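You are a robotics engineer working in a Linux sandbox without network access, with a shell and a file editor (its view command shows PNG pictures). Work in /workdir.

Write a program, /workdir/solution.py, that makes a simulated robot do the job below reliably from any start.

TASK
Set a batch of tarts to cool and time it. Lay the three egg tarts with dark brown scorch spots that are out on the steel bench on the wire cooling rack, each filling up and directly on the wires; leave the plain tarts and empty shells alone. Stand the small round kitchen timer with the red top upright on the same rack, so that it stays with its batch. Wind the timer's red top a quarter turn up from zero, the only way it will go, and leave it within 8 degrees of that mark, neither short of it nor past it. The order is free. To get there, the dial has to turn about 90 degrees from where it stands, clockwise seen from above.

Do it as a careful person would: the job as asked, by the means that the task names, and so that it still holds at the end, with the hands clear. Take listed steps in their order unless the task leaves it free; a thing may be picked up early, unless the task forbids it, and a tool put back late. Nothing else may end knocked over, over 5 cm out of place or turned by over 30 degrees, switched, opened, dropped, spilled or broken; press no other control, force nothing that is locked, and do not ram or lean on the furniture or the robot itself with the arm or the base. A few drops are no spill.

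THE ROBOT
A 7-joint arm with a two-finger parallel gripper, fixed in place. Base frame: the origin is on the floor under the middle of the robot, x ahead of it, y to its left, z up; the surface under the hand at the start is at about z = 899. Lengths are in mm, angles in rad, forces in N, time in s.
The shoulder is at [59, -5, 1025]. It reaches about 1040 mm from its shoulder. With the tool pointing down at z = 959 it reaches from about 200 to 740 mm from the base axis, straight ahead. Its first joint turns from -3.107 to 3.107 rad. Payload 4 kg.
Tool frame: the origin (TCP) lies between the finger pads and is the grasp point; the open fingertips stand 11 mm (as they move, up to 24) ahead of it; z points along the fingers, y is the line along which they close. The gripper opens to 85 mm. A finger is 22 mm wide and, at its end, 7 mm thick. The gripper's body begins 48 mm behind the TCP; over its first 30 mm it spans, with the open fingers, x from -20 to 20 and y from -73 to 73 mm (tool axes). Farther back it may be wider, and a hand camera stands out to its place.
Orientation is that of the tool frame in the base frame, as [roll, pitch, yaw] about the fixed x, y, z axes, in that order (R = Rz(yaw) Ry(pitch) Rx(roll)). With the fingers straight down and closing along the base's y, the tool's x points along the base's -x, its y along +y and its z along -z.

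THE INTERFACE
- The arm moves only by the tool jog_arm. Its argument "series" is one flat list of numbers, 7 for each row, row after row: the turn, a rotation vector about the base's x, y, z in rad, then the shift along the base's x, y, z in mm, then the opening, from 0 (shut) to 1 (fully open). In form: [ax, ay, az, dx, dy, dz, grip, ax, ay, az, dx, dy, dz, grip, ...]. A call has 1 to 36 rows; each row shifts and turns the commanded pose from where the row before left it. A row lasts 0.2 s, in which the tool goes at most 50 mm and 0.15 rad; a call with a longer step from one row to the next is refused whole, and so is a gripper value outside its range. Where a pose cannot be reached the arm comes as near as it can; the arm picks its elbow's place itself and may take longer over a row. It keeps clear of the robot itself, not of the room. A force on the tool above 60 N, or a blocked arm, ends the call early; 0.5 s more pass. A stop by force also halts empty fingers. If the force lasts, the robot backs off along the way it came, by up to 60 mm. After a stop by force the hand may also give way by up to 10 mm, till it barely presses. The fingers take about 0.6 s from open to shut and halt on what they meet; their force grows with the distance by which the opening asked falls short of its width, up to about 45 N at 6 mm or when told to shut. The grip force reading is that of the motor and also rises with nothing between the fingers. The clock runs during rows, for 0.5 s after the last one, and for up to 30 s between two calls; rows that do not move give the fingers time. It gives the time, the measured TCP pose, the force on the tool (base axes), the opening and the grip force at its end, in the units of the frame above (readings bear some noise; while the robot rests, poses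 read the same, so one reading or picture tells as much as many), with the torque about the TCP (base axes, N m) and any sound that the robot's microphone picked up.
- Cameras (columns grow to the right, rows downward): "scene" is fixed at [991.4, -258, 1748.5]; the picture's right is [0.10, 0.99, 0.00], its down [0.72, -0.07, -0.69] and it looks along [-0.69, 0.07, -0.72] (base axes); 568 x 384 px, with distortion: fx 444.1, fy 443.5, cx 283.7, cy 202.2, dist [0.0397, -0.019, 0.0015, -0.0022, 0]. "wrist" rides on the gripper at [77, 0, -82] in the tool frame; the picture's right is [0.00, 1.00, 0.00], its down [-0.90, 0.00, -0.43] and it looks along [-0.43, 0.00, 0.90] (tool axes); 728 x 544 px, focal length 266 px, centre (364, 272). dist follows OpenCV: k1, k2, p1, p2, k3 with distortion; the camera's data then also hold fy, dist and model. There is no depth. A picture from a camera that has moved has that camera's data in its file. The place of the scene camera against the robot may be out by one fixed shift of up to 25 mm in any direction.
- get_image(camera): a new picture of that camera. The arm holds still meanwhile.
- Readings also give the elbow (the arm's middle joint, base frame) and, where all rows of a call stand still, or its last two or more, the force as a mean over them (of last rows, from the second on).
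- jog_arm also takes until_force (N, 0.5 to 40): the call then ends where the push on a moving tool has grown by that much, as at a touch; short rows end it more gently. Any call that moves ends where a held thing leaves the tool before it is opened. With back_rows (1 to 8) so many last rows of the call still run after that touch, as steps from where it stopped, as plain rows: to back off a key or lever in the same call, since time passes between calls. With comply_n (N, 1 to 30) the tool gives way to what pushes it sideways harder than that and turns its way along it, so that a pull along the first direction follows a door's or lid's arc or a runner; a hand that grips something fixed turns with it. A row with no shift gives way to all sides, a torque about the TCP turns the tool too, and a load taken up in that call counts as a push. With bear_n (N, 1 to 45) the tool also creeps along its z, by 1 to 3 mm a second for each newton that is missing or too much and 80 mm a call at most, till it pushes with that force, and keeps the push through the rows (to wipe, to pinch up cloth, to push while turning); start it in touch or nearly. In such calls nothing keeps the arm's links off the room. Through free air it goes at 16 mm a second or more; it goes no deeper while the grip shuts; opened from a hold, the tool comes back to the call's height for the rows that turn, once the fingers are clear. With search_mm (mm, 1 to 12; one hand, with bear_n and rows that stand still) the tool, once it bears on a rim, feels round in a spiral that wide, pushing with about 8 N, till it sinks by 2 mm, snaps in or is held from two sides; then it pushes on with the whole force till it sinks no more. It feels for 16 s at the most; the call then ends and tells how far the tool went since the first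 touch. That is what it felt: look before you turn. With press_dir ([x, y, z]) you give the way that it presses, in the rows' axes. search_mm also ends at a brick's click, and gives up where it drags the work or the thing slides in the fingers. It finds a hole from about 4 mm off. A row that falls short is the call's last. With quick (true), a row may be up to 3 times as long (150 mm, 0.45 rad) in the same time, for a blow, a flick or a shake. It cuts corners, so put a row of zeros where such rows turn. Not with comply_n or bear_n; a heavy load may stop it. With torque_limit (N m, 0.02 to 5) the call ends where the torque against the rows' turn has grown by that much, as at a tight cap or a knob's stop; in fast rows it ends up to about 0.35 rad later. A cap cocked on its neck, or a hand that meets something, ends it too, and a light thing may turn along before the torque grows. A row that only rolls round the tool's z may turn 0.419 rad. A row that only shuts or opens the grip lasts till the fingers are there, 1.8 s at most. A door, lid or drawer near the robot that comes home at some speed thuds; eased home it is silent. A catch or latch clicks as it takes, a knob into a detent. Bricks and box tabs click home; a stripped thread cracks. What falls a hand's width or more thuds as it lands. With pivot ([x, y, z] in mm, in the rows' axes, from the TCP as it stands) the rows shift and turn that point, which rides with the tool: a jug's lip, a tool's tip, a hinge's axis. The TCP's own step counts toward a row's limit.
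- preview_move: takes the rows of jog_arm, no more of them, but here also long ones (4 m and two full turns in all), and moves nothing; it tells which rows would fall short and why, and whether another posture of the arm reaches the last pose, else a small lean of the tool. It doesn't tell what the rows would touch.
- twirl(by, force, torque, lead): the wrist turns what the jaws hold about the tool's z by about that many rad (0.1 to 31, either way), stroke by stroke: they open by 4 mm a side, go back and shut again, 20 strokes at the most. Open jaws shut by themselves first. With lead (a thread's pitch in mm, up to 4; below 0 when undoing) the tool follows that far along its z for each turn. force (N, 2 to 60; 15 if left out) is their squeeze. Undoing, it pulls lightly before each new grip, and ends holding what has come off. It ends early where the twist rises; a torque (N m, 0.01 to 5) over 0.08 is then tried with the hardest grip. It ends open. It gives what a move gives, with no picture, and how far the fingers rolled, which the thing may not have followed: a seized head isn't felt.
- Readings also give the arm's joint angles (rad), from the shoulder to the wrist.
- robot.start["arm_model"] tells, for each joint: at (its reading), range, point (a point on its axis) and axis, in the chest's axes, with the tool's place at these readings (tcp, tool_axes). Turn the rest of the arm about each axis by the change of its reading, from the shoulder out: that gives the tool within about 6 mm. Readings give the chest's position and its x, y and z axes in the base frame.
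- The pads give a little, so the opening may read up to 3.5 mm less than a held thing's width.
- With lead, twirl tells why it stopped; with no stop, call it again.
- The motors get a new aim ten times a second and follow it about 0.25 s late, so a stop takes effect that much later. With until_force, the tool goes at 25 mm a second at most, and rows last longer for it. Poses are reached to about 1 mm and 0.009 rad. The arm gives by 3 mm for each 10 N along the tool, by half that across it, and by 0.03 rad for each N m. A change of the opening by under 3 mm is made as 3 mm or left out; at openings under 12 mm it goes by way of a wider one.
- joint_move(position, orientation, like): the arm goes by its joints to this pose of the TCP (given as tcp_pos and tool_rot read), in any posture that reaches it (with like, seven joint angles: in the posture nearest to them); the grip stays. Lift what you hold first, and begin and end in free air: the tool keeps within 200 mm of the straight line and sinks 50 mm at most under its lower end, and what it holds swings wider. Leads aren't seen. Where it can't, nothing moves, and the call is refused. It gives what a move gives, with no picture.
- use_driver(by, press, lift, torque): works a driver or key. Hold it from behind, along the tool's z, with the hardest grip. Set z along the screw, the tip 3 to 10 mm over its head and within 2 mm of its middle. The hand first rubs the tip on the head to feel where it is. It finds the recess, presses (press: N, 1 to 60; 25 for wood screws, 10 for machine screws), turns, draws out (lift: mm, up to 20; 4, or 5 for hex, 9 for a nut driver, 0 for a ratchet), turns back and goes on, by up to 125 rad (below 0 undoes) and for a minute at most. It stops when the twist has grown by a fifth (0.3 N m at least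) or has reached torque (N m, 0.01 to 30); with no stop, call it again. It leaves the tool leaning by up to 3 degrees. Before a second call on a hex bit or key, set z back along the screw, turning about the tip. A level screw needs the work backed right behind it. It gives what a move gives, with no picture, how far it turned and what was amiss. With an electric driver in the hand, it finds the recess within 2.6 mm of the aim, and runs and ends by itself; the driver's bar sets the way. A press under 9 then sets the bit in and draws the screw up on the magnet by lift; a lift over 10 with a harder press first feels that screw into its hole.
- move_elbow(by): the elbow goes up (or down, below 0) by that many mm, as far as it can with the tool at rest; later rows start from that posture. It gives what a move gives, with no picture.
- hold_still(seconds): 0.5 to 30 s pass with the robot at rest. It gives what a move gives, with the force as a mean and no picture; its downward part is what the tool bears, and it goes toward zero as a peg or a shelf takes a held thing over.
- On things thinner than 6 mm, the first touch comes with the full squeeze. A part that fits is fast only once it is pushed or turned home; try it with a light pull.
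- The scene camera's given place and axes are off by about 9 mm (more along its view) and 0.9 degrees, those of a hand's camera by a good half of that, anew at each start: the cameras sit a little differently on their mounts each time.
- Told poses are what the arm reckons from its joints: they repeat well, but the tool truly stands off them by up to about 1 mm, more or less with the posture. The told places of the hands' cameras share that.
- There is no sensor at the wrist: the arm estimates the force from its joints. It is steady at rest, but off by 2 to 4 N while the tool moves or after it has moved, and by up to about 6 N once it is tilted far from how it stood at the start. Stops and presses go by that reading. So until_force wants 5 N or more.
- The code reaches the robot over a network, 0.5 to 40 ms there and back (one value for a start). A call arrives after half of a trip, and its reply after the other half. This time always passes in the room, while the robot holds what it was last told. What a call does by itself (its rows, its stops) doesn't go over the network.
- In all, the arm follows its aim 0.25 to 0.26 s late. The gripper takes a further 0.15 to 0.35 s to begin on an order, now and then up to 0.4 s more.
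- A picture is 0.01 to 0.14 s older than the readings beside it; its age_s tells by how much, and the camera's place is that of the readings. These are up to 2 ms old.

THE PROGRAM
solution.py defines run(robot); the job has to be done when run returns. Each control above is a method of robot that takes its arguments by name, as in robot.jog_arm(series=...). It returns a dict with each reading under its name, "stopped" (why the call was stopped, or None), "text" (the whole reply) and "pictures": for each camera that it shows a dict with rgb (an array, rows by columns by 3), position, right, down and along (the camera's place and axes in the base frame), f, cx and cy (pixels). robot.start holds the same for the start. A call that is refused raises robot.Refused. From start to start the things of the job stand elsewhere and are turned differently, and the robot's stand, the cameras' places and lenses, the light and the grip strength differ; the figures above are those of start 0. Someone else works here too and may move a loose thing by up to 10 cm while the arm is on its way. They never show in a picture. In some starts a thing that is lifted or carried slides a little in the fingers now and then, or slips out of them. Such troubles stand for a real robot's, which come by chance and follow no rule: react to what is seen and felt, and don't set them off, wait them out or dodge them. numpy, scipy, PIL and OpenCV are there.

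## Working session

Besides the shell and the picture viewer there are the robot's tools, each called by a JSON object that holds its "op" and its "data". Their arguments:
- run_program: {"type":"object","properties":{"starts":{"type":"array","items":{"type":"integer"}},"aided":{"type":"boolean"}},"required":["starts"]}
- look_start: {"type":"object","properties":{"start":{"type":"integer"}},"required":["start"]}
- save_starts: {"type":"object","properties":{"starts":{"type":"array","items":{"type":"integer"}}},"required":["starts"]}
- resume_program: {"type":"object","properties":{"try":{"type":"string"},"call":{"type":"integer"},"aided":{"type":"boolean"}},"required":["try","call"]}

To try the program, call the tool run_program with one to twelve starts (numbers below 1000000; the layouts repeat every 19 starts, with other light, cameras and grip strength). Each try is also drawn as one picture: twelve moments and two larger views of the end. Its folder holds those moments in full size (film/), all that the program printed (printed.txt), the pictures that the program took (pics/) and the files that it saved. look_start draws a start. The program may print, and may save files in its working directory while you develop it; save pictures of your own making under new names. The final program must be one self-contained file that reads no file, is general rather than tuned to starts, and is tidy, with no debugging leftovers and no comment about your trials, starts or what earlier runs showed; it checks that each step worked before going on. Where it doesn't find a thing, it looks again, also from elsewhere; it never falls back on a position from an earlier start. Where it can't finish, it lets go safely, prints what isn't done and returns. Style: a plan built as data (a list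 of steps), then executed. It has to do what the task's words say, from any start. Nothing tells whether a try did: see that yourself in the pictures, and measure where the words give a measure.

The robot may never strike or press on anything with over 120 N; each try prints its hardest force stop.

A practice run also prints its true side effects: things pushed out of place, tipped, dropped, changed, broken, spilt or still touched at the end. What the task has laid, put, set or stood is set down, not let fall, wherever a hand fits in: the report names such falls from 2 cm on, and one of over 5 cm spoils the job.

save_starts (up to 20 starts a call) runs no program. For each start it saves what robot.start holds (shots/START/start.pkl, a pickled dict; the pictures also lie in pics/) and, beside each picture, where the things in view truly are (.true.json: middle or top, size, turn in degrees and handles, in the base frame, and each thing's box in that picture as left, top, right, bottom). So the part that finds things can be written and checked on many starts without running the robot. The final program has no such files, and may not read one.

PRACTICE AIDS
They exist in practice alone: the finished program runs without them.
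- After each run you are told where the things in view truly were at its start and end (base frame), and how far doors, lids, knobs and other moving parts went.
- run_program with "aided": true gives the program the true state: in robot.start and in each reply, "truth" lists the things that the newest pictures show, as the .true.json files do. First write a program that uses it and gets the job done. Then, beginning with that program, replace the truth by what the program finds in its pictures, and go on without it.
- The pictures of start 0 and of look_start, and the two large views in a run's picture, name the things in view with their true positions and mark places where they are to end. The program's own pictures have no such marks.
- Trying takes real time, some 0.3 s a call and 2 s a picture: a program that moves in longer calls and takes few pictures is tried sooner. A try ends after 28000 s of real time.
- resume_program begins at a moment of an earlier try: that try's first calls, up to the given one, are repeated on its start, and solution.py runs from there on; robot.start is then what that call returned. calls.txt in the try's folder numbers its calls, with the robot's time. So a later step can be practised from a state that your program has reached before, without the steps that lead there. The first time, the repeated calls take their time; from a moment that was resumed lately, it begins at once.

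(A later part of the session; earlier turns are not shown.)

```bash
cd /workdir && cat dev/build.sh && cat dev/p0_head.py && cat dev/p2_move.py
```

```text
#!/bin/bash
cd /workdir; cat dev/p0_head.py dev/p1_vision.py dev/p2_move.py dev/p3_job.py > solution.py
[ "$1" = dbg ] && cat dev/dbg.py >> solution.py
python3 -c "import ast;ast.parse(open('solution.py').read())"; wc -l solution.py
"""Sets three scorched egg tarts and a kitchen timer on the cooling rack and winds the timer.

Lengths are in mm, angles in rad unless a name says degrees. Everything is found with the wrist
camera, whose mount is first calibrated against the robot's own fingers.
"""
import itertools
from dataclasses import dataclass

import cv2
import numpy as np
from scipy import ndimage, optimize
from scipy.spatial.transform import Rotation

UP = np.array([0.0, 0.0, 1.0])

# The robot.
SHOULDER = np.array([60.0, 0.0, 1025.0])
UPPER_ARM, FOREARM = 421.0, 314.0
TOOL_LENGTH = 310.0            # wrist centre to TCP
OPEN = 85.0
NOMINAL_BENCH = 899.0          # good to about 1 cm; the camera refines it

# Outline of an open finger pad as the hand camera sees it: (start, end, outward direction), tool frame.
PAD_EDGES = [
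    ((10.7, 43.0, 8.5), (10.7, 48.0, 8.5), (0, 0, 1)),
    ((4.7, 42.6, 11.5), (-5.3, 42.6, 11.5), (0, -1, 0)),
    ((-11.3, 42.6, 4.0), (-11.3, 42.6, -9.0), (0, -1, 0)),
    ((-11.3, 42.6, -10.0), (-11.3, 42.6, -23.0), (0, -1, 0)),
    ((-11.3, 43.2, -25.2), (-11.3, 45.5, -25.2), (0, 0, -1)),
    ((7.7, 54.7, -3.0), (7.7, 54.7, -19.0), (0, 1, 0)),
]

# Levels of saturation: glare makes a thing pale, and only a strong colour stands out against wood.
PALE, PLAIN, STRONG = 0.11, 0.17, 0.33

# The rack.
RACK_HALF = np.array([200.0, 130.0])
RACK_HEIGHT = 18.0

# Places on the rack (along, across), mostly on its far half, which never overhangs the bench.
SLOTS = {
    "tart": [(-118, 55), (118, 55), (-62, -45), (62, -45), (0, -55), (-135, -40), (135, -40)],
    "timer": [(0, 52), (-40, 58), (40, 58)],
}
CARRY_LIFTS = (38.0, 60.0, 92.0)   # foot of a carried thing over the bench: the lowest that is clear

# The timer's dial, in degrees.
QUARTER_TURN = 90.0
DIAL_AIM = QUARTER_TURN + 1.5      # the clockwork runs back by a tenth of a degree each second
DIAL_TOLERANCE = 4.0
DIAL_RUN_BACK = 1.5                # between a reading and the end of the next stroke
DIAL_PLAY, DIAL_SLIP = 1.5, 0.04   # what a stroke loses to the pads and to the body: fixed, and per degree
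BEARINGS = np.arange(0, 360, 0.5)
SIDE_HEIGHTS = np.arange(24.0, 47.6, 0.75)


@dataclass(frozen=True)
class Kind:
    """Shape of a round thing; heights count from its foot."""
    name: str
    radius: float
    height: float
    rings: tuple               # (radius, height) of the circles that span its coloured part
    face: float                # height at which the coloured part is widest
    grasp: float               # height of the TCP when holding it
    opening: float             # opening that holds it; a tart is soft and gets only about 2 N

    def shape(self):
        """Points round its coloured part."""
        circle = np.array([heading(angle) for angle in np.linspace(0, 2 * np.pi, 120, endpoint=False)])
        return np.vstack([radius * circle + height * UP for radius, height in self.rings])


TART = Kind("tart", 36.5, 31.0, ((33.1, 27.8), (35.8, 24.8), (34.2, 19.3)), 25.0, 24.0, 63.0)
TIMER = Kind("timer", 31.0, 61.0, ((30.5, 49.0), (28.5, 55.3), (19.3, 61.4)), 52.0, 36.0, 50.0)

# A tart that lies on its side: the lean of its axis, and the height of its middle.
TIPPED_LEAN, TIPPED_MIDDLE = np.radians(60), 26.5


def heading(angle):
    return np.array([np.cos(angle), np.sin(angle), 0.0])


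def azimuth(point):
    return np.arctan2(point[1] - SHOULDER[1], point[0] - SHOULDER[0])


def wrap(angle):
    return (angle + np.pi) % (2 * np.pi) - np.pi


def flat_distance(a, b):
    return np.linalg.norm((np.asarray(a) - b)[..., :2], axis=-1)


def tool_axes(yaw, tilt=0.0):
    """Fingers down with the camera on the side of yaw, then swung out that way by tilt."""
    x = np.cos(tilt) * heading(yaw) + np.sin(tilt) * UP
    z = np.sin(tilt) * heading(yaw) - np.cos(tilt) * UP
    return np.column_stack([x, np.cross(z, x), z])


def hand_boxes(gap):
    """The gripper as boxes (low corner, high corner) in the tool frame."""
    half, ahead = gap / 2, min(13.0, 0.33 * (OPEN - gap))
    boxes = [((-20, -36, -78), (20, 36, -48))]
    for side in (-1, 1):
        boxes.append(((-11, side * half, ahead - 28), (11, side * (half + 11), ahead + 11)))
        boxes.append(((-17, side * (half - 6), ahead - 40), (17, side * (half + 28), ahead - 26)))
        boxes.append(((-20, side * 20, -72), (20, side * 73, ahead - 40)))
    return np.array(boxes, float)


def box_points(box, counts=(2, 2, 2)):
    return np.array(list(itertools.product(*(np.linspace(a, b, n) for a, b, n in zip(*box, counts)))))


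# ---------------------------------------------------------------------------------------------
# Moving
# ---------------------------------------------------------------------------------------------

class Trouble(Exception):
    """A step did not work out this time."""


@dataclass
class Pose:
    position: np.ndarray
    yaw: float
    tilt: float = 0.0

    @property
    def axes(self):
        return tool_axes(self.yaw, self.tilt)

    @property
    def twist(self):
        """Yaw against the arm's own direction; the last joint cannot pass half a turn of it."""
        return wrap(self.yaw - azimuth(self.position))

    def shifted(self, by):
        return Pose(self.position + by, self.yaw, self.tilt)

    def backed(self, distance):
        return self.shifted(-distance * self.axes[:, 2])

    def strain(self):
        """How far the wrist would lie outside its comfortable range, or be so straight that it flips."""
        tool = self.axes[:, 2]
        wrist = self.position - TOOL_LENGTH * tool - SHOULDER
        reach, out, bearing = np.linalg.norm(wrist), np.linalg.norm(wrist[:2]), np.arctan2(wrist[1], wrist[0])
        corner = np.arccos(np.clip((FOREARM ** 2 + reach ** 2 - UPPER_ARM ** 2) / (2 * FOREARM * reach), -1, 1))
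        slope = np.arctan2(wrist[2], out) - corner
        bent_down = tool @ (np.sin(slope) * heading(bearing) - np.cos(slope) * UP)
        bend = np.hypot(max(bent_down, 0.0), tool @ heading(bearing + np.pi / 2))
        return max(0.0, reach - 705, 250 - out, 60 * (0.3 - bend))


def around_base(angle, radius, z, twist, tilt):
    position = np.append(SHOULDER[:2], z) + radius * heading(angle)
    return Pose(position, angle + twist, tilt)


def polar(pose):
    return np.array([azimuth(pose.position), flat_distance(pose.position, SHOULDER), pose.position[2],
                     pose.twist, pose.tilt])


class Arm:
    """The robot's controls, in terms of poses."""

    def __init__(self, robot):
        self.robot, self.opening = robot, OPEN
        self.read(robot.start)

    def read(self, reply):
        self.tcp = np.array(reply["tcp_pos"], float)
        self.axes = Rotation.from_euler("xyz", reply["tool_rot"]).as_matrix()
        self.gap, self.squeeze = reply["finger_gap"], reply["grasp_force"]
        self.joints, self.clock = np.array(reply["joint angles"], float), reply["t"]
        return reply["stopped"]

    @property
    def pose(self):
        yaw = np.arctan2(self.axes[0, 1], -self.axes[1, 1])
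        return Pose(self.tcp, yaw, np.arcsin(np.clip(self.axes[2, 0], -1, 1)))

    def jog(self, rows, **options):
        """Runs rows of turn and shift. Returns why they were stopped, or None."""
        for first in range(0, len(rows), 36):
            series = [float(v) for row in rows[first:first + 36] for v in (*row, self.opening / OPEN)]
            stopped = self.read(self.robot.jog_arm(series=series, **options))
            if stopped:
                return stopped
        return None

    def try_path(self, poses, step, **options):
        rows, position, axes = [], self.tcp, self.axes
        for pose in poses:
            turn, shift = Rotation.from_matrix(pose.axes @ axes.T).as_rotvec(), pose.position - position
            count = int(max(np.linalg.norm(shift) / step, np.linalg.norm(turn) * 300 / step)) + 1
            rows += [np.concatenate([turn, shift]) / count] * count
            position, axes = pose.position, pose.axes
        return self.jog(rows, **options)

    def follow(self, poses, step=40.0, **options):
        stopped = self.try_path(poses, step, **options)
        if stopped:
            raise Trouble(stopped)
        if np.linalg.norm(self.tcp - poses[-1].position) > 15:
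            raise Trouble("the arm fell short of its goal")

    def feel(self, poses, force):
        """Follows poses slowly and gives up at a touch. The force is a rough estimate: one stop proves none."""
        if self.try_path(poses, 5.0, until_force=force):
            self.follow(poses[-1:], 4.0, until_force=force)

    def travel(self, goal, safe_z):
        """Takes the empty hand to a pose; longer ways go high and close round the base."""
        stops = [polar(self.pose), polar(goal)]
        if flat_distance(self.tcp, goal.position) > 160:
            stops[1:1] = [np.array([a, min(r, 500), max(z, safe_z), *rest]) for a, r, z, *rest in stops]
        path = []
        for start, end in zip(stops, stops[1:]):
            count = int(np.abs((end - start) * [500, 1, 1, 300, 300]).max() / 30) + 1
            path += [around_base(*values) for values in np.linspace(start, end, count + 1)[1:]]
        self.follow(path, step=44.0)

    def unfold(self, goal):
        """Goes to a pose high over the bench in a plain elbow-up posture."""
        if abs(goal.position[2] - self.tcp[2]) > 10:
            self.follow([self.pose.shifted((goal.position[2] - self.tcp[2]) * UP)])
        posture = [-azimuth(goal.position), 0.3, 0.0, 1.3, 0.0, 1.5, goal.twist]
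        try:
            self.read(self.robot.joint_move(
                position=goal.position.tolist(), like=[float(q) for q in posture],
                orientation=Rotation.from_matrix(goal.axes).as_euler("xyz").tolist()))
        except self.robot.Refused:
            self.travel(goal, goal.position[2])

    def relax(self):
        """High over the bench: takes the elbow back up if it has wandered to one side."""
        if abs(self.joints[2]) > 0.6:
            self.unfold(self.pose)

    def unflip(self, safe_z):
        """Turns back a wrist that has flipped. That takes least room with the hand stretched out."""
        if self.joints[5] < 0:
            self.try_path([self.pose.shifted(max(0.0, safe_z - 150 - self.tcp[2]) * UP),
                           around_base(azimuth(self.tcp), 620, safe_z, 0.0, 1.13)], 40.0)
            self.unfold(self.pose)
            self.follow([around_base(azimuth(self.tcp), 450, safe_z - 100, 0.0, 0.0)])

    def grip(self, opening):
        self.opening = opening
        self.jog([np.zeros(6)])
        self.settle()

    def settle(self, rows=1):
        """Waits till the fingers rest for so many rows, and tells whether they did at once.

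        On a soft thing they may hunt for their opening, which stops a call or draws it out."""
        for attempt in range(16):
            began = self.clock
            if not self.jog([np.zeros(6)] * rows) and self.clock - began < 0.2 * rows + 0.75:
                return attempt == 0
        raise Trouble("the fingers do not come to rest")

    def lift_off(self):
        """Lifts a thing by a few millimetres, till the fingers stay quiet under its weight."""
        for _ in range(3):
            stopped = self.jog([np.array([0, 0, 0, 0, 0, 3.5])])
            if self.settle(rows=10) and not stopped:
                return
        raise Trouble("the hold is not steady")


# ---------------------------------------------------------------------------------------------
# Keeping clear
# ---------------------------------------------------------------------------------------------

def hand_points(gap):
    """Points on the gripper, its camera and the wrist, in the tool frame."""
    boxes = list(hand_boxes(gap)) + [((62, -48, -112), (92, 48, -75)), ((-40, -40, -170), (40, 40, -80))]
    return np.vstack([box_points(box, (3, 3, 3)) for box in boxes])


def clearance(points, posts):
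    """Least distance between points and upright cylinders given as rows of x, y, top, radius."""
    if not len(posts):
        return np.inf
    sideways = flat_distance(points[:, None], posts[:, :3]) - posts[:, 3]
    return float(np.maximum(sideways, points[:, None, 2] - posts[:, 2]).min())


def crowding(room, wanted):
    """Cost of having less room than wanted."""
    return 0.25 * max(0.0, wanted - room) ** 2
```

```bash
cd /workdir && cat dev/p3_job.py && cat dev/dbg.py
```

```text
# ---------------------------------------------------------------------------------------------
# The job
# ---------------------------------------------------------------------------------------------

@dataclass(eq=False)
class Thing:
    kind: Kind
    foot: np.ndarray
    seen_from: float           # distance of the camera


class Job:
    """What is known about the bench, and the steps that change it."""

    def __init__(self, robot):
        self.arm = Arm(robot)
        self.mount = None
        self.bench, self.bench_weight = NOMINAL_BENCH, 0.01
        self.rack = None
        self.inward = None         # direction from the bench's front to its back
        self.open_depth = None     # up to this depth nothing tall stands on the bench
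        self.things = []
        self.held = None           # the kind of thing that the hand carries
        self.hang = 0.0            # height of the TCP over that thing's foot
        self.lost_at = None        # where a thing was last had, if it has not been seen standing since
        self.rack_doubts = 0
        self.scale_at_zero = None
        self.dial = 0.0

    # What is where ---------------------------------------------------------------------------

    def snap(self):
        picture = self.arm.robot.get_image(camera="wrist")["pictures"]["wrist"]
        mount = np.zeros(3) if self.mount is None else self.mount
        return View(picture, self.arm.tcp, self.arm.axes, self.arm.gap, mount)

    def look(self):
        view = self.snap()
        self.note(view)
        return view

    def support(self, point):
        """Height of what a thing at this place stands on."""
        return self.bench + RACK_HEIGHT * (self.rack is not None and self.rack.margin(point) > 0)

    def identify(self, view, kind, foot):
        """The thing that a round patch shows, or None if it is not one of the job's."""
        foot, quality = fit_outline(view, kind, foot, 15.0)
        ray = foot + kind.face * UP - view.origin
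        distance, rise = np.linalg.norm(ray), foot[2] - self.support(foot)
        known = any(t.kind is kind and flat_distance(t.foot, foot) < 15 for t in self.things)
        least_quality, least_scorch = (0.6, 0.003) if known else (0.78, 0.012)
        if quality < least_quality or abs(rise) > 18 + 0.03 * distance or flat_distance(foot, SHOULDER) > 920:
            return None
        if kind is TART and scorched_share(view, foot) < least_scorch:
            return None
        if distance > 300:
            return Thing(kind, foot - ray * rise / ray[2], distance)
        if quality > 0.9 and abs(self.rack.margin(foot)) > kind.radius:
            weight = (150 / distance) ** 4
            self.bench_weight += weight
            self.bench += rise * weight / self.bench_weight
            self.rack.centre[2] = self.bench + RACK_HEIGHT
        return Thing(kind, foot, distance)

    def note(self, view):
        """Brings the list of things up to date with a picture."""
        for kind in (TART, TIMER):
            mask = colour_mask(view, kind, PALE)
            for thing in [t for t in self.things if t.kind is kind]:
                disc = level_grid(thing.foot, 20, 4.0, thing.foot[2] + kind.face)
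                if view.at(view.free, disc).min() > 0.5 and view.at(mask, disc).mean() < 0.5:
                    self.things.remove(thing)
            for foot in round_patches(view, kind, self.bench + RACK_HEIGHT / 2):
                new = self.identify(view, kind, foot)
                if new is None:
                    continue
                same = [t for t in self.things
                        if t.kind is kind and (kind is TIMER or flat_distance(t.foot, new.foot) < 50)]
                if not any(t.seen_from < 0.7 * new.seen_from and flat_distance(t.foot, new.foot) < 12 for t in same):
                    self.things = [t for t in self.things if t not in same] + [new]

    def in_place(self, thing):
        if abs(thing.foot[2] - self.rack.centre[2]) > 9:
            return False
        if thing.kind is TIMER:
            return any(flat_distance(thing.foot, self.rack.point(*slot)) < 30 for slot in SLOTS["timer"])
        return self.rack.margin(thing.foot) > thing.kind.radius + 12

    def missing(self, kind):
        """How many things of a kind the rack still lacks."""
        return (3 if kind is TART else 1) - sum(t.kind is kind and self.in_place(t) for t in self.things)

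    def waiting(self, kind):
        """The things of a kind that are still to be fetched, nearest to the rack first."""
        things = [t for t in self.things if t.kind is kind and not self.in_place(t)]
        return sorted(things, key=self.distance_to_rack)[:max(0, self.missing(kind))]

    def distance_to_rack(self, thing):
        return flat_distance(thing.foot, self.rack.centre)

    def all_found(self):
        return self.rack is not None and all(len(self.waiting(k)) >= self.missing(k) for k in (TART, TIMER))

    def posts(self, but=None):
        return np.array([[*t.foot[:2], t.foot[2] + t.kind.height, t.kind.radius]
                         for t in self.things if t is not but]).reshape(-1, 4)

    def go(self, pose):
        self.arm.unflip(self.bench + 400)
        self.arm.travel(pose, self.bench + 180)

    def survey(self):
        """Sweeps the camera over the bench; sweeps again from elsewhere if something is missing."""
        sweeps = [(np.arange(55, -96, -30), 430, 300, 90), (np.arange(-110, 71, 30), 480, 240, -90)]
        for angles, radius, height, twist in sweeps:
            poses = [around_base(a, radius, self.bench + height, np.radians(twist), 0.2) for a in np.radians(angles)]
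            if self.mount is None:
                self.arm.unfold(poses[0])
            views = []
            for pose in poses:
                self.go(pose)
                views.append(self.snap())
            if self.mount is None:
                self.mount = calibrate_mount(views)
                for view in views:
                    view.set_mount(self.mount)
            self.rack = find_rack(views, np.array([250, -100, self.bench + RACK_HEIGHT]), 660, self.rack)
            if self.rack is None:
                continue
            if self.inward is None:
                self.inward = bench_direction(views, self.rack)
                self.open_depth = self.rack.centre @ heading(self.inward) + 150
            for view in views:
                self.note(view)
            if self.all_found():
                return
        raise Trouble("not everything was found")

    def inspect_rack(self):
        """Looks down on the rack and on what stands on it."""
        self.go(Pose(self.rack.centre + 275 * UP, self.rack.yaw))
        self.arm.relax()
        view = self.snap()
        rack = find_rack([view], self.rack.centre, 360, self.rack)
        if rack is None:
            return self.survey()
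        self.rack = rack
        self.note(view)

    # Choosing poses --------------------------------------------------------------------------

    def choose_grasp(self, thing, view=None):
        """The most upright grasp that is in reach and clear of neighbours and of the bench's back."""
        posts = self.posts(but=thing)
        if view is not None:
            clutter = clutter_points(view, thing.foot, self.bench)
            clutter = clutter[flat_distance(clutter, thing.foot) > thing.kind.radius + 16]
            posts = np.vstack([posts, np.column_stack([clutter[:, :2], np.tile((self.bench + 30, 0), (len(clutter), 1))])])
        depth_limit = max(self.open_depth, thing.foot @ heading(self.inward) + 22)
        hand, options = hand_points(OPEN), []
        for swing, lean in itertools.product(range(-90, 91, 15), (0, 15, 25, 35, 45)):
            pose = Pose(thing.foot + thing.kind.grasp * UP, self.inward + np.radians(swing), np.radians(lean))
            if abs(pose.twist) > 2.4:
                continue
            points = np.vstack([hand @ pose.axes.T + pose.backed(d).position for d in (0, 25)])
            low = points[points[:, 2] < self.bench + 100]
            on_wires = (self.rack.margin(low) > -6) & (low[:, 2] < self.rack.centre[2] + 2)
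            cost = (0.1 * lean + 0.05 * abs(swing) + 5 * max(pose.strain(), pose.backed(150).strain())
                    + crowding(clearance(low, posts), 15) + 40 * on_wires.any()
                    + max(0.0, (points @ heading(self.inward)).max() - depth_limit))
            options.append((cost, pose))
        return min(options, key=lambda option: option[0])[1]

    def carry_path(self, kind, stops):
        """Poses that carry the held thing along straight legs, low where it can; and their cost."""
        start, end = stops[0], stops[-1]
        corners = np.array([stop.position for stop in stops])
        run = np.concatenate([[0], np.cumsum(flat_distance(corners[1:], corners[:-1]))])
        turn = wrap(end.yaw - self.inward) - wrap(start.yaw - self.inward)
        rim = np.array([kind.radius * heading(a) - self.hang * UP for a in np.arange(16) * np.pi / 8])
        hand, posts, poses, lifts, cost = hand_points(self.arm.gap), self.posts(), [], [], 0.01 * run[-1]
        for share in np.linspace(0, 1, int(max(run[-1], 300 * abs(turn)) / 22) + 2):
            x, y = (np.interp(share * run[-1], run, corners[:, k]) for k in (0, 1))
            pose = Pose(np.array([x, y, self.bench + self.hang]), start.yaw + share * turn, end.tilt)
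            points = np.vstack([hand @ pose.axes.T, rim]) + pose.position
            lifts.append(next((h for h in CARRY_LIFTS if clearance(points + h * UP, posts) > 10), CARRY_LIFTS[-1]))
            poses.append(pose)
        lifts = ndimage.maximum_filter1d(lifts, 3)
        poses = [pose.shifted(lift * UP) for pose, lift in zip(poses, lifts)]
        return cost + 0.1 * (lifts - CARRY_LIFTS[0]).sum() + 2 * max(p.strain() for p in poses), poses

    def choose_way(self, kind, tilt):
        """The carry to the best free place on the rack, and the pose that sets the thing down."""
        here, hand, posts, landings = self.arm.pose, hand_points(OPEN), self.posts(), []
        for along, across in SLOTS[kind.name]:
            foot, options = self.rack.point(along, across), []
            room = clearance(foot[None], posts) - kind.radius
            for swing in range(-90, 91, 15):
                pose = Pose(foot + self.hang * UP, azimuth(foot) + np.radians(swing), tilt)
                options.append((0.03 * abs(swing) + 5 * pose.strain() + crowding(room, 25)
                                + crowding(clearance(hand @ pose.axes.T + pose.position, posts), 14)
                                + (8 * (across < 0) if kind is TART else 0.2 * abs(along)), pose))
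            landings += sorted(options, key=lambda option: option[0])[:2]
        detours = [[]] + [[Pose(self.rack.point(a, b), 0)] for a in (-150, -40, 40, 150) for b in (-40, 130)]
        ways = []
        for cost, landing in sorted(landings, key=lambda option: option[0])[:5]:
            for detour in detours:
                extra, path = self.carry_path(kind, [here, *detour, landing])
                ways.append((cost + extra, path, landing))
        return min(ways, key=lambda way: way[0])[1:]

    # Fetching --------------------------------------------------------------------------------

    def nearest(self, kind, point):
        things = [t for t in self.things if t.kind is kind and flat_distance(t.foot, point) < 130]
        if not things:
            raise Trouble(f"the {kind.name} is no longer there")
        return min(things, key=lambda t: flat_distance(t.foot, point))

    def sight(self, kind, point):
        """Takes a picture and returns it with the thing that it shows nearest to a point."""
        before = list(self.things)
        view = self.look()
        thing = self.nearest(kind, point)
        if thing in before and self.identify(view, kind, thing.foot) is None:
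            self.things.remove(thing)
            raise Trouble(f"the {kind.name} cannot be made out")
        return view, thing

    def line_up(self, thing):
        """Brings the open hand before a thing, following it if it has moved. Returns the grasp."""
        for _ in range(4):
            self.go(self.choose_grasp(thing).backed(150))
            view, seen = self.sight(thing.kind, thing.foot)
            if flat_distance(seen.foot, thing.foot) < 40:
                thing, grasp = seen, self.choose_grasp(seen, view)
                if abs(wrap(grasp.yaw - self.arm.pose.yaw)) + abs(grasp.tilt - self.arm.pose.tilt) > 0.1:
                    self.go(grasp.backed(150))
                self.arm.follow([grasp.backed(65)], step=25)
                view, seen = self.sight(thing.kind, thing.foot)
                if flat_distance(seen.foot, thing.foot) < 10:
                    floor = max(seen.foot[2], self.bench - 1)
                    return seen, Pose(np.append(seen.foot[:2], floor + seen.kind.grasp), grasp.yaw, grasp.tilt)
                self.arm.follow([grasp.backed(150)])
            thing = seen
        raise Trouble(f"the {thing.kind.name} does not stay put")

    def close_on(self, kind):
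        self.arm.grip(kind.opening)
        self.check_hold(kind)

    def holds(self, kind):
        """Whether a thing is between the fingers. A tart's light squeeze may need the camera's word."""
        if kind is TIMER:
            return abs(self.arm.gap - 2 * kind.radius) < 5
        if self.arm.squeeze > 1.0:
            return True
        view = self.snap()
        return view.at(colour_mask(view, kind, PALE), level_grid(view.tcp, 14, 4.0, view.tcp[2])).mean() > 0.8

    def check_hold(self, kind):
        if not self.holds(kind):
            self.held, self.lost_at = None, self.arm.tcp
            raise Trouble(f"the {kind.name} is not between the fingers")

    def carry(self, kind, poses, step):
        """Follows poses with a thing in the fingers; goes on after a slide if the hold has lasted."""
        for _ in range(5):
            stopped = self.arm.try_path(poses, step)
            if stopped:
                self.arm.settle()
            self.check_hold(kind)
            if not stopped or "left the tool" not in stopped:
                break
            passed = np.argmin([np.linalg.norm(pose.position - self.arm.tcp) for pose in poses])
            poses = poses[min(passed + 1, len(poses) - 1):]
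        if np.linalg.norm(poses[-1].position - self.arm.tcp) > 8:
            raise Trouble(stopped or "the arm fell short of its goal")

    def pick_up(self, thing):
        """Grasps and lifts a thing. Returns the grasp, whose tilt the hand has to keep."""
        thing, grasp = self.line_up(thing)
        kind = thing.kind
        self.arm.follow([grasp.backed(45)], step=10)
        self.arm.feel([grasp], 6.0)
        foot, quality = fit_outline(self.snap(), kind, thing.foot, 3.0)
        if quality < 0.15 or flat_distance(foot, thing.foot) > 7:
            raise Trouble(f"the {kind.name} has moved")
        self.close_on(kind)
        self.held, self.hang = kind, self.arm.tcp[2] - self.support(thing.foot)
        self.things.remove(thing)
        rise = max(15.0, self.bench + CARRY_LIFTS[0] - self.support(thing.foot))
        self.arm.lift_off()
        self.check_hold(kind)
        if kind is TIMER:      # tall enough to stand under a knob or handle, so it is drawn out first
            self.arm.feel([grasp.shifted(4 * UP).backed((rise - 4) / np.cos(grasp.tilt))], 10.0)
            self.check_hold(kind)
        else:
            self.carry(kind, [grasp.shifted(rise * UP)], 8.0)
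        return grasp

    def set_down(self, pose):
        """Lowers the held thing till it stands, lets go and lifts the hand off."""
        self.arm.try_path([pose.shifted(-2 * UP)], 4.0, until_force=6.0)
        if self.arm.tcp[2] > pose.position[2] + 4:
            self.arm.try_path([pose.shifted(-2 * UP)], 3.0, until_force=8.0)
        self.held = None
        self.arm.grip(OPEN)
        self.arm.follow([self.arm.pose.shifted(85 * UP)], step=15)

    def carry_to_rack(self, kind, grasp):
        """Takes the held thing over its place on the rack, or puts it back if the rack is elsewhere."""
        path, landing = self.choose_way(kind, grasp.tilt)
        self.carry(kind, path, 30.0)
        if self.rack_doubts < 2 and rack_has_moved(self.snap(), self.rack):
            self.rack_doubts += 1
            self.carry(kind, path[::-1], 30.0)
            self.recover()
            self.inspect_rack()
            raise Trouble("the rack has moved")
        return landing

    def look_round(self, place):
        """Looks at a place from three sides."""
        foot = np.append(place[:2], self.support(place))
        above = self.choose_grasp(Thing(TART, foot, 0.0)).backed(150)
        views = []
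        for along, across in ((-90, -20), (0, -90), (90, -20)):
            pose = above.shifted(along * heading(self.inward + np.pi / 2) + across * heading(self.inward))
            self.go(min((pose.shifted(-d * heading(azimuth(foot))) for d in (0, 40, 80)), key=Pose.strain))
            views.append(self.look())
        return views

    def right_tart(self, middle, yaw):
        """Nudges the upper rim of a tart that lies on its side, so that it rocks back onto its base."""
        foot = middle - TIPPED_MIDDLE * UP
        hand = self.choose_grasp(Thing(TART, foot, 0.0))
        start, end = (Pose(foot + 52 * UP + out * heading(yaw), hand.yaw, hand.tilt).backed(24) for out in (32, -16))
        self.go(start.backed(90))
        self.arm.grip(0.0)
        self.arm.follow([start.backed(30)], step=15)
        self.arm.feel([start], 7.0)
        self.arm.feel([end], 7.0)
        self.arm.follow([end.backed(90)], step=15)
        self.arm.grip(OPEN)

    def search(self):
        """Finds what is unaccounted for: round the place where it was lost, else on the whole bench."""
        place, self.lost_at = self.lost_at, None
        for _ in range(0 if place is None else 4):
            views = self.look_round(place)
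            tipped = find_tipped_tart(views, place, self.support)
            if tipped is None:
                break
            place = tipped[0]
            self.things = [t for t in self.things if flat_distance(t.foot, place) > 40]
            self.right_tart(*tipped)
        if not self.all_found():
            self.survey()

    def fetch(self, kind):
        """Puts one more thing of a kind on the rack and checks that it is there."""
        if self.missing(kind) > 0 and (not self.waiting(kind) or self.lost_at is not None and not self.all_found()):
            self.search()
        if not self.waiting(kind):
            return
        lacking, thing = self.missing(kind), self.waiting(kind)[0]
        self.lost_at = thing.foot
        landing = self.carry_to_rack(kind, self.pick_up(thing))
        self.lost_at = landing.position
        self.set_down(landing)
        self.inspect_rack()
        if self.missing(kind) >= lacking:
            raise Trouble(f"the {kind.name} is not on the rack as it should be")
        self.lost_at = None

    def recover(self):
        """Sets down whatever is held, frees the hand and looks at where it was."""
        if self.held is not None and self.holds(self.held):
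            foot = np.append(self.arm.tcp[:2], self.support(self.arm.tcp))
            self.set_down(Pose(foot + self.hang * UP, self.arm.pose.yaw, self.arm.pose.tilt))
            self.lost_at = foot
        self.held = None
        self.arm.grip(OPEN)
        if self.rack is not None and self.arm.tcp[2] < self.bench + 145:
            pose = self.arm.pose
            rise = self.bench + 150 - self.arm.tcp[2]
            over_rack = self.rack.margin(pose.position) > 0
            self.arm.try_path([pose.shifted(rise * UP) if over_rack else pose.backed(rise / np.cos(pose.tilt))], 15.0)
            self.look()

    # Winding ---------------------------------------------------------------------------------

    def timer(self):
        placed = [t for t in self.things if t.kind is TIMER and self.in_place(t)]
        if not placed:
            raise Trouble("the timer is not on the rack")
        return placed[0]

    def view_sides(self, twists):
        """Photographs the timer from some sides. Returns the reading of its side and its foot."""
        views, feet = [], []
        for twist in twists:
            foot = self.timer().foot
            side = azimuth(foot) + twist
            poses = [Pose(foot + out * heading(side) + 86 * UP, side, tilt) for out, tilt in ((52, -0.12), (35, 0.0))]
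            self.go(min(poses, key=Pose.strain))
            view = self.look()
            foot, quality = fit_outline(view, TIMER, self.timer().foot, 3.0)
            if quality > 0.6:
                views.append(view)
                feet.append(foot)
        if len(feet) < len(twists) or np.ptp(feet, axis=0).max() > 6:
            raise Trouble("the timer was not seen steadily")
        return read_side(views, feet), np.mean(feet, axis=0)

    def view_all_round(self):
        side, foot = self.view_sides(np.radians([-144, -72, 0, 72, 144]))
        if side is None:
            raise Trouble("the timer's index line was not found")
        return side, foot

    def turn_dial(self, foot, degrees):
        """Turns the top clockwise, bearing down so that the body stays where it is."""
        angle = np.radians(degrees)
        grasp = Pose(foot + 57 * UP, azimuth(foot) + angle / 2)
        self.go(grasp.backed(35))
        self.arm.follow([grasp.backed(33)])
        seen, quality = fit_outline(self.snap(), TIMER, foot, 3.0)
        if quality < 0.4 or flat_distance(seen, foot) > 5:
            raise Trouble("the timer has moved")
        self.arm.feel([grasp], 8.0)
        self.close_on(TIMER)
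        count = int(abs(angle) / 0.08) + 1
        self.arm.jog([np.zeros(6)] * 4, bear_n=18.0)
        self.arm.jog([np.array([0, 0, -angle / count, 0, 0, 0])] * count + [np.zeros(6)] * 2, bear_n=18.0)
        self.arm.grip(OPEN)
        self.arm.follow([self.arm.pose.shifted(35 * UP)], step=12)

    def read_dial(self, side):
        turn, match = dial_turn(self.scale_at_zero, side)
        if match < 0.45:
            raise Trouble("the timer's scale cannot be read")
        self.dial = turn

    def wind(self):
        """Winds the timer, and corrects it till its scale reads a quarter turn."""
        side, foot = self.view_all_round()
        if self.scale_at_zero is None:
            self.scale_at_zero = side
        self.read_dial(side)
        for _ in range(4):
            if abs(self.dial - DIAL_AIM) <= DIAL_TOLERANCE:
                return
            miss = DIAL_AIM - max(0.0, self.dial - DIAL_RUN_BACK)
            self.turn_dial(foot, miss * (1 + DIAL_SLIP) + np.sign(miss) * DIAL_PLAY)
            twist = np.clip(wrap(np.radians(side[2]) - azimuth(foot)), -2.6, 2.6)
            side, foot = self.view_sides([twist])
            if side is None:
                side, foot = self.view_all_round()
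            self.read_dial(side)
        if abs(self.dial - DIAL_AIM) > DIAL_TOLERANCE:
            raise Trouble(f"the dial stands at {self.dial:.0f} degrees")

    def left_undone(self):
        if self.rack is None:
            return ["the rack was not found"]
        undone = [f"{self.missing(k)} {k.name}(s) not on the rack" for k in (TART, TIMER) if self.missing(k) > 0]
        if abs(self.dial - DIAL_AIM) > 2 * DIAL_TOLERANCE:
            undone.append(f"the timer's dial stands at {self.dial:.0f} degrees, not {QUARTER_TURN:.0f}")
        return undone


# ---------------------------------------------------------------------------------------------
# The plan
# ---------------------------------------------------------------------------------------------

@dataclass(frozen=True)
class Step:
    title: str
    action: object
    arguments: tuple = ()
    attempts: int = 4


def make_plan(job):
    """The steps that are left: the nearest things first, and the timer wound last, since it runs."""
    kinds = [t.kind for t in sorted(job.waiting(TART) + job.waiting(TIMER), key=job.distance_to_rack)]
    for kind in (TART, TIMER):
        kinds += [kind] * (job.missing(kind) - kinds.count(kind))
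    return [Step(f"put a {kind.name} on the rack", job.fetch, (kind,)) for kind in kinds] + [
        Step("wind the timer", job.wind, attempts=3),
        Step("check the rack with the hand clear", job.inspect_rack, attempts=2),
    ]


def execute(job, plan):
    for step in plan:
        for _ in range(step.attempts):
            try:
                step.action(*step.arguments)
                print(f"{step.title}: done")
                break
            except (Trouble, job.arm.robot.Refused) as trouble:
                print(f"{step.title}: {trouble}")
                try:
                    job.recover()
                except (Trouble, job.arm.robot.Refused) as worse:
                    print(f"freeing the hand: {worse}")


def run(robot):
    job = Job(robot)
    execute(job, [Step("find the rack, the tarts and the timer", job.survey, attempts=2)])
    for _ in range(3):
        if job.rack is None or not job.left_undone():
            break
        execute(job, make_plan(job))
    undone = job.left_undone()
    print("NOT DONE: " + "; ".join(undone) if undone else f"Done; the dial reads {job.dial:.0f} degrees.")

# ---- development instrumentation ----
import pickle as _pk, time as _tm
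np.set_printoptions(precision=1, suppress=True, linewidth=170)
_LOG=[]; _CALLS=[]; _run=run; _TR=[None]
import builtins as _bi
_DF=[None]; _T=[0.0]
def print(*a):
    if _DF[0] is None: _DF[0]=open('dbg.txt','w')
    _bi.print('%6.1f'%_T[0],*a,file=_DF[0]); _DF[0].flush()
    if not str(a[0]).startswith('   ') and not str(a[0]).endswith(': done'): _bi.print(*a)
def _fmt(x):
    if isinstance(x,Thing): return f"{x.kind.name}{x.foot}"
    if isinstance(x,Pose): return f"P{x.position} y{np.degrees(x.yaw):.0f} t{np.degrees(x.tilt):.0f} s{x.strain():.0f}"
    if isinstance(x,Rack): return f"R{x.centre} {np.degrees(x.yaw):.1f}"
    if isinstance(x,Kind): return x.name
    if isinstance(x,View): return 'V'
    if isinstance(x,np.ndarray): return str(x) if x.size<5 else 'A'
    if isinstance(x,(list,tuple)):
        if len(x)>5 and isinstance(x[0],Pose): return f"path{len(x)} zmax{max(p.position[2] for p in x)-min(p.position[2] for p in x):.0f}"
        return '('+', '.join(_fmt(v) for v in x[:6])+')'
    if isinstance(x,(float,np.floating)): return f"{x:.2f}"
    return str(x)
def _wrap(owner,name,extra=None,args=True):
    f=owner[name] if isinstance(owner,dict) else getattr(owner,name)
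    def g(*a,**k):
        r=f(*a,**k); print('   .',name,_fmt([v for v in a if not isinstance(v,(Job,Arm))]) if args else '','->',_fmt(r),extra(a[0]) if extra else ''); return r
    if isinstance(owner,dict): owner[name]=g
    else: setattr(owner,name,g)
for n in ('calibrate_mount','find_rack','bench_direction','dial_turn','read_side','rack_has_moved','find_tipped_tart'): _wrap(globals(),n,args=False)
for n in ('line_up','choose_way','turn_dial'): _wrap(Job,n,lambda j:f'bench {j.bench:.1f}')
for n in ('survey','inspect_rack'): _wrap(Job,n,lambda j:_fmt(j.things))
_wrap(Arm,'grip',lambda a:f'gap {a.gap} sq {a.squeeze} at {a.tcp}')
_fo=fit_outline
def fit_outline(v,k,f,h):
    r=_fo(v,k,f,h)
    if h<5: print('   . fit',k.name,r[0]-f,'q%.2f'%r[1])
    return r
_rd=Arm.read
def _read(self,reply):
    s=_rd(self,reply); self.t=_T[0]=reply['t']
    if s: print('   ! t',reply['t'],s[:60],self.tcp,reply['contact_force'],'gap',self.gap,'sq',self.squeeze)
    _CALLS.append({k:v for k,v in reply.items() if k not in ('pictures','arm_model')})
    for l in reply['text'].split('\n'):
        if 'short' in l or 'reach' in l or 'sound' in l or 'heard' in l: print('   ? ',l[:200], reply['joint angles'])
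    return s
Arm.read=_read
_sn=Job.snap
def _snap(self):
    v=_sn(self); _LOG.append(dict(t=self.arm.t,p=v.tcp,R=v.tool,gap=v.gap,origin=v.told_origin,bench=self.bench,mount=self.mount)); return v
Job.snap=_snap
def run(robot):
    t=_tm.process_time()
    try: _run(robot)
    finally:
        _pk.dump(_LOG,open('views.pkl','wb')); _pk.dump(_CALLS,open('calls.pkl','wb')); print('   . cpu %.0f s, pictures %d'%(_tm.process_time()-t,len(_LOG)))
        J=np.array([c['joint angles'] for c in _CALLS[3:]]); print('J |q3| %.2f |q5| %.2f q6 %.2f..%.2f |q7| %.2f q4 %.2f'%(abs(J[:,2]).max(),abs(J[:,4]).max(),J[:,5].min(),J[:,5].max(),abs(J[:,6]).max(),J[:,3].max()))
```

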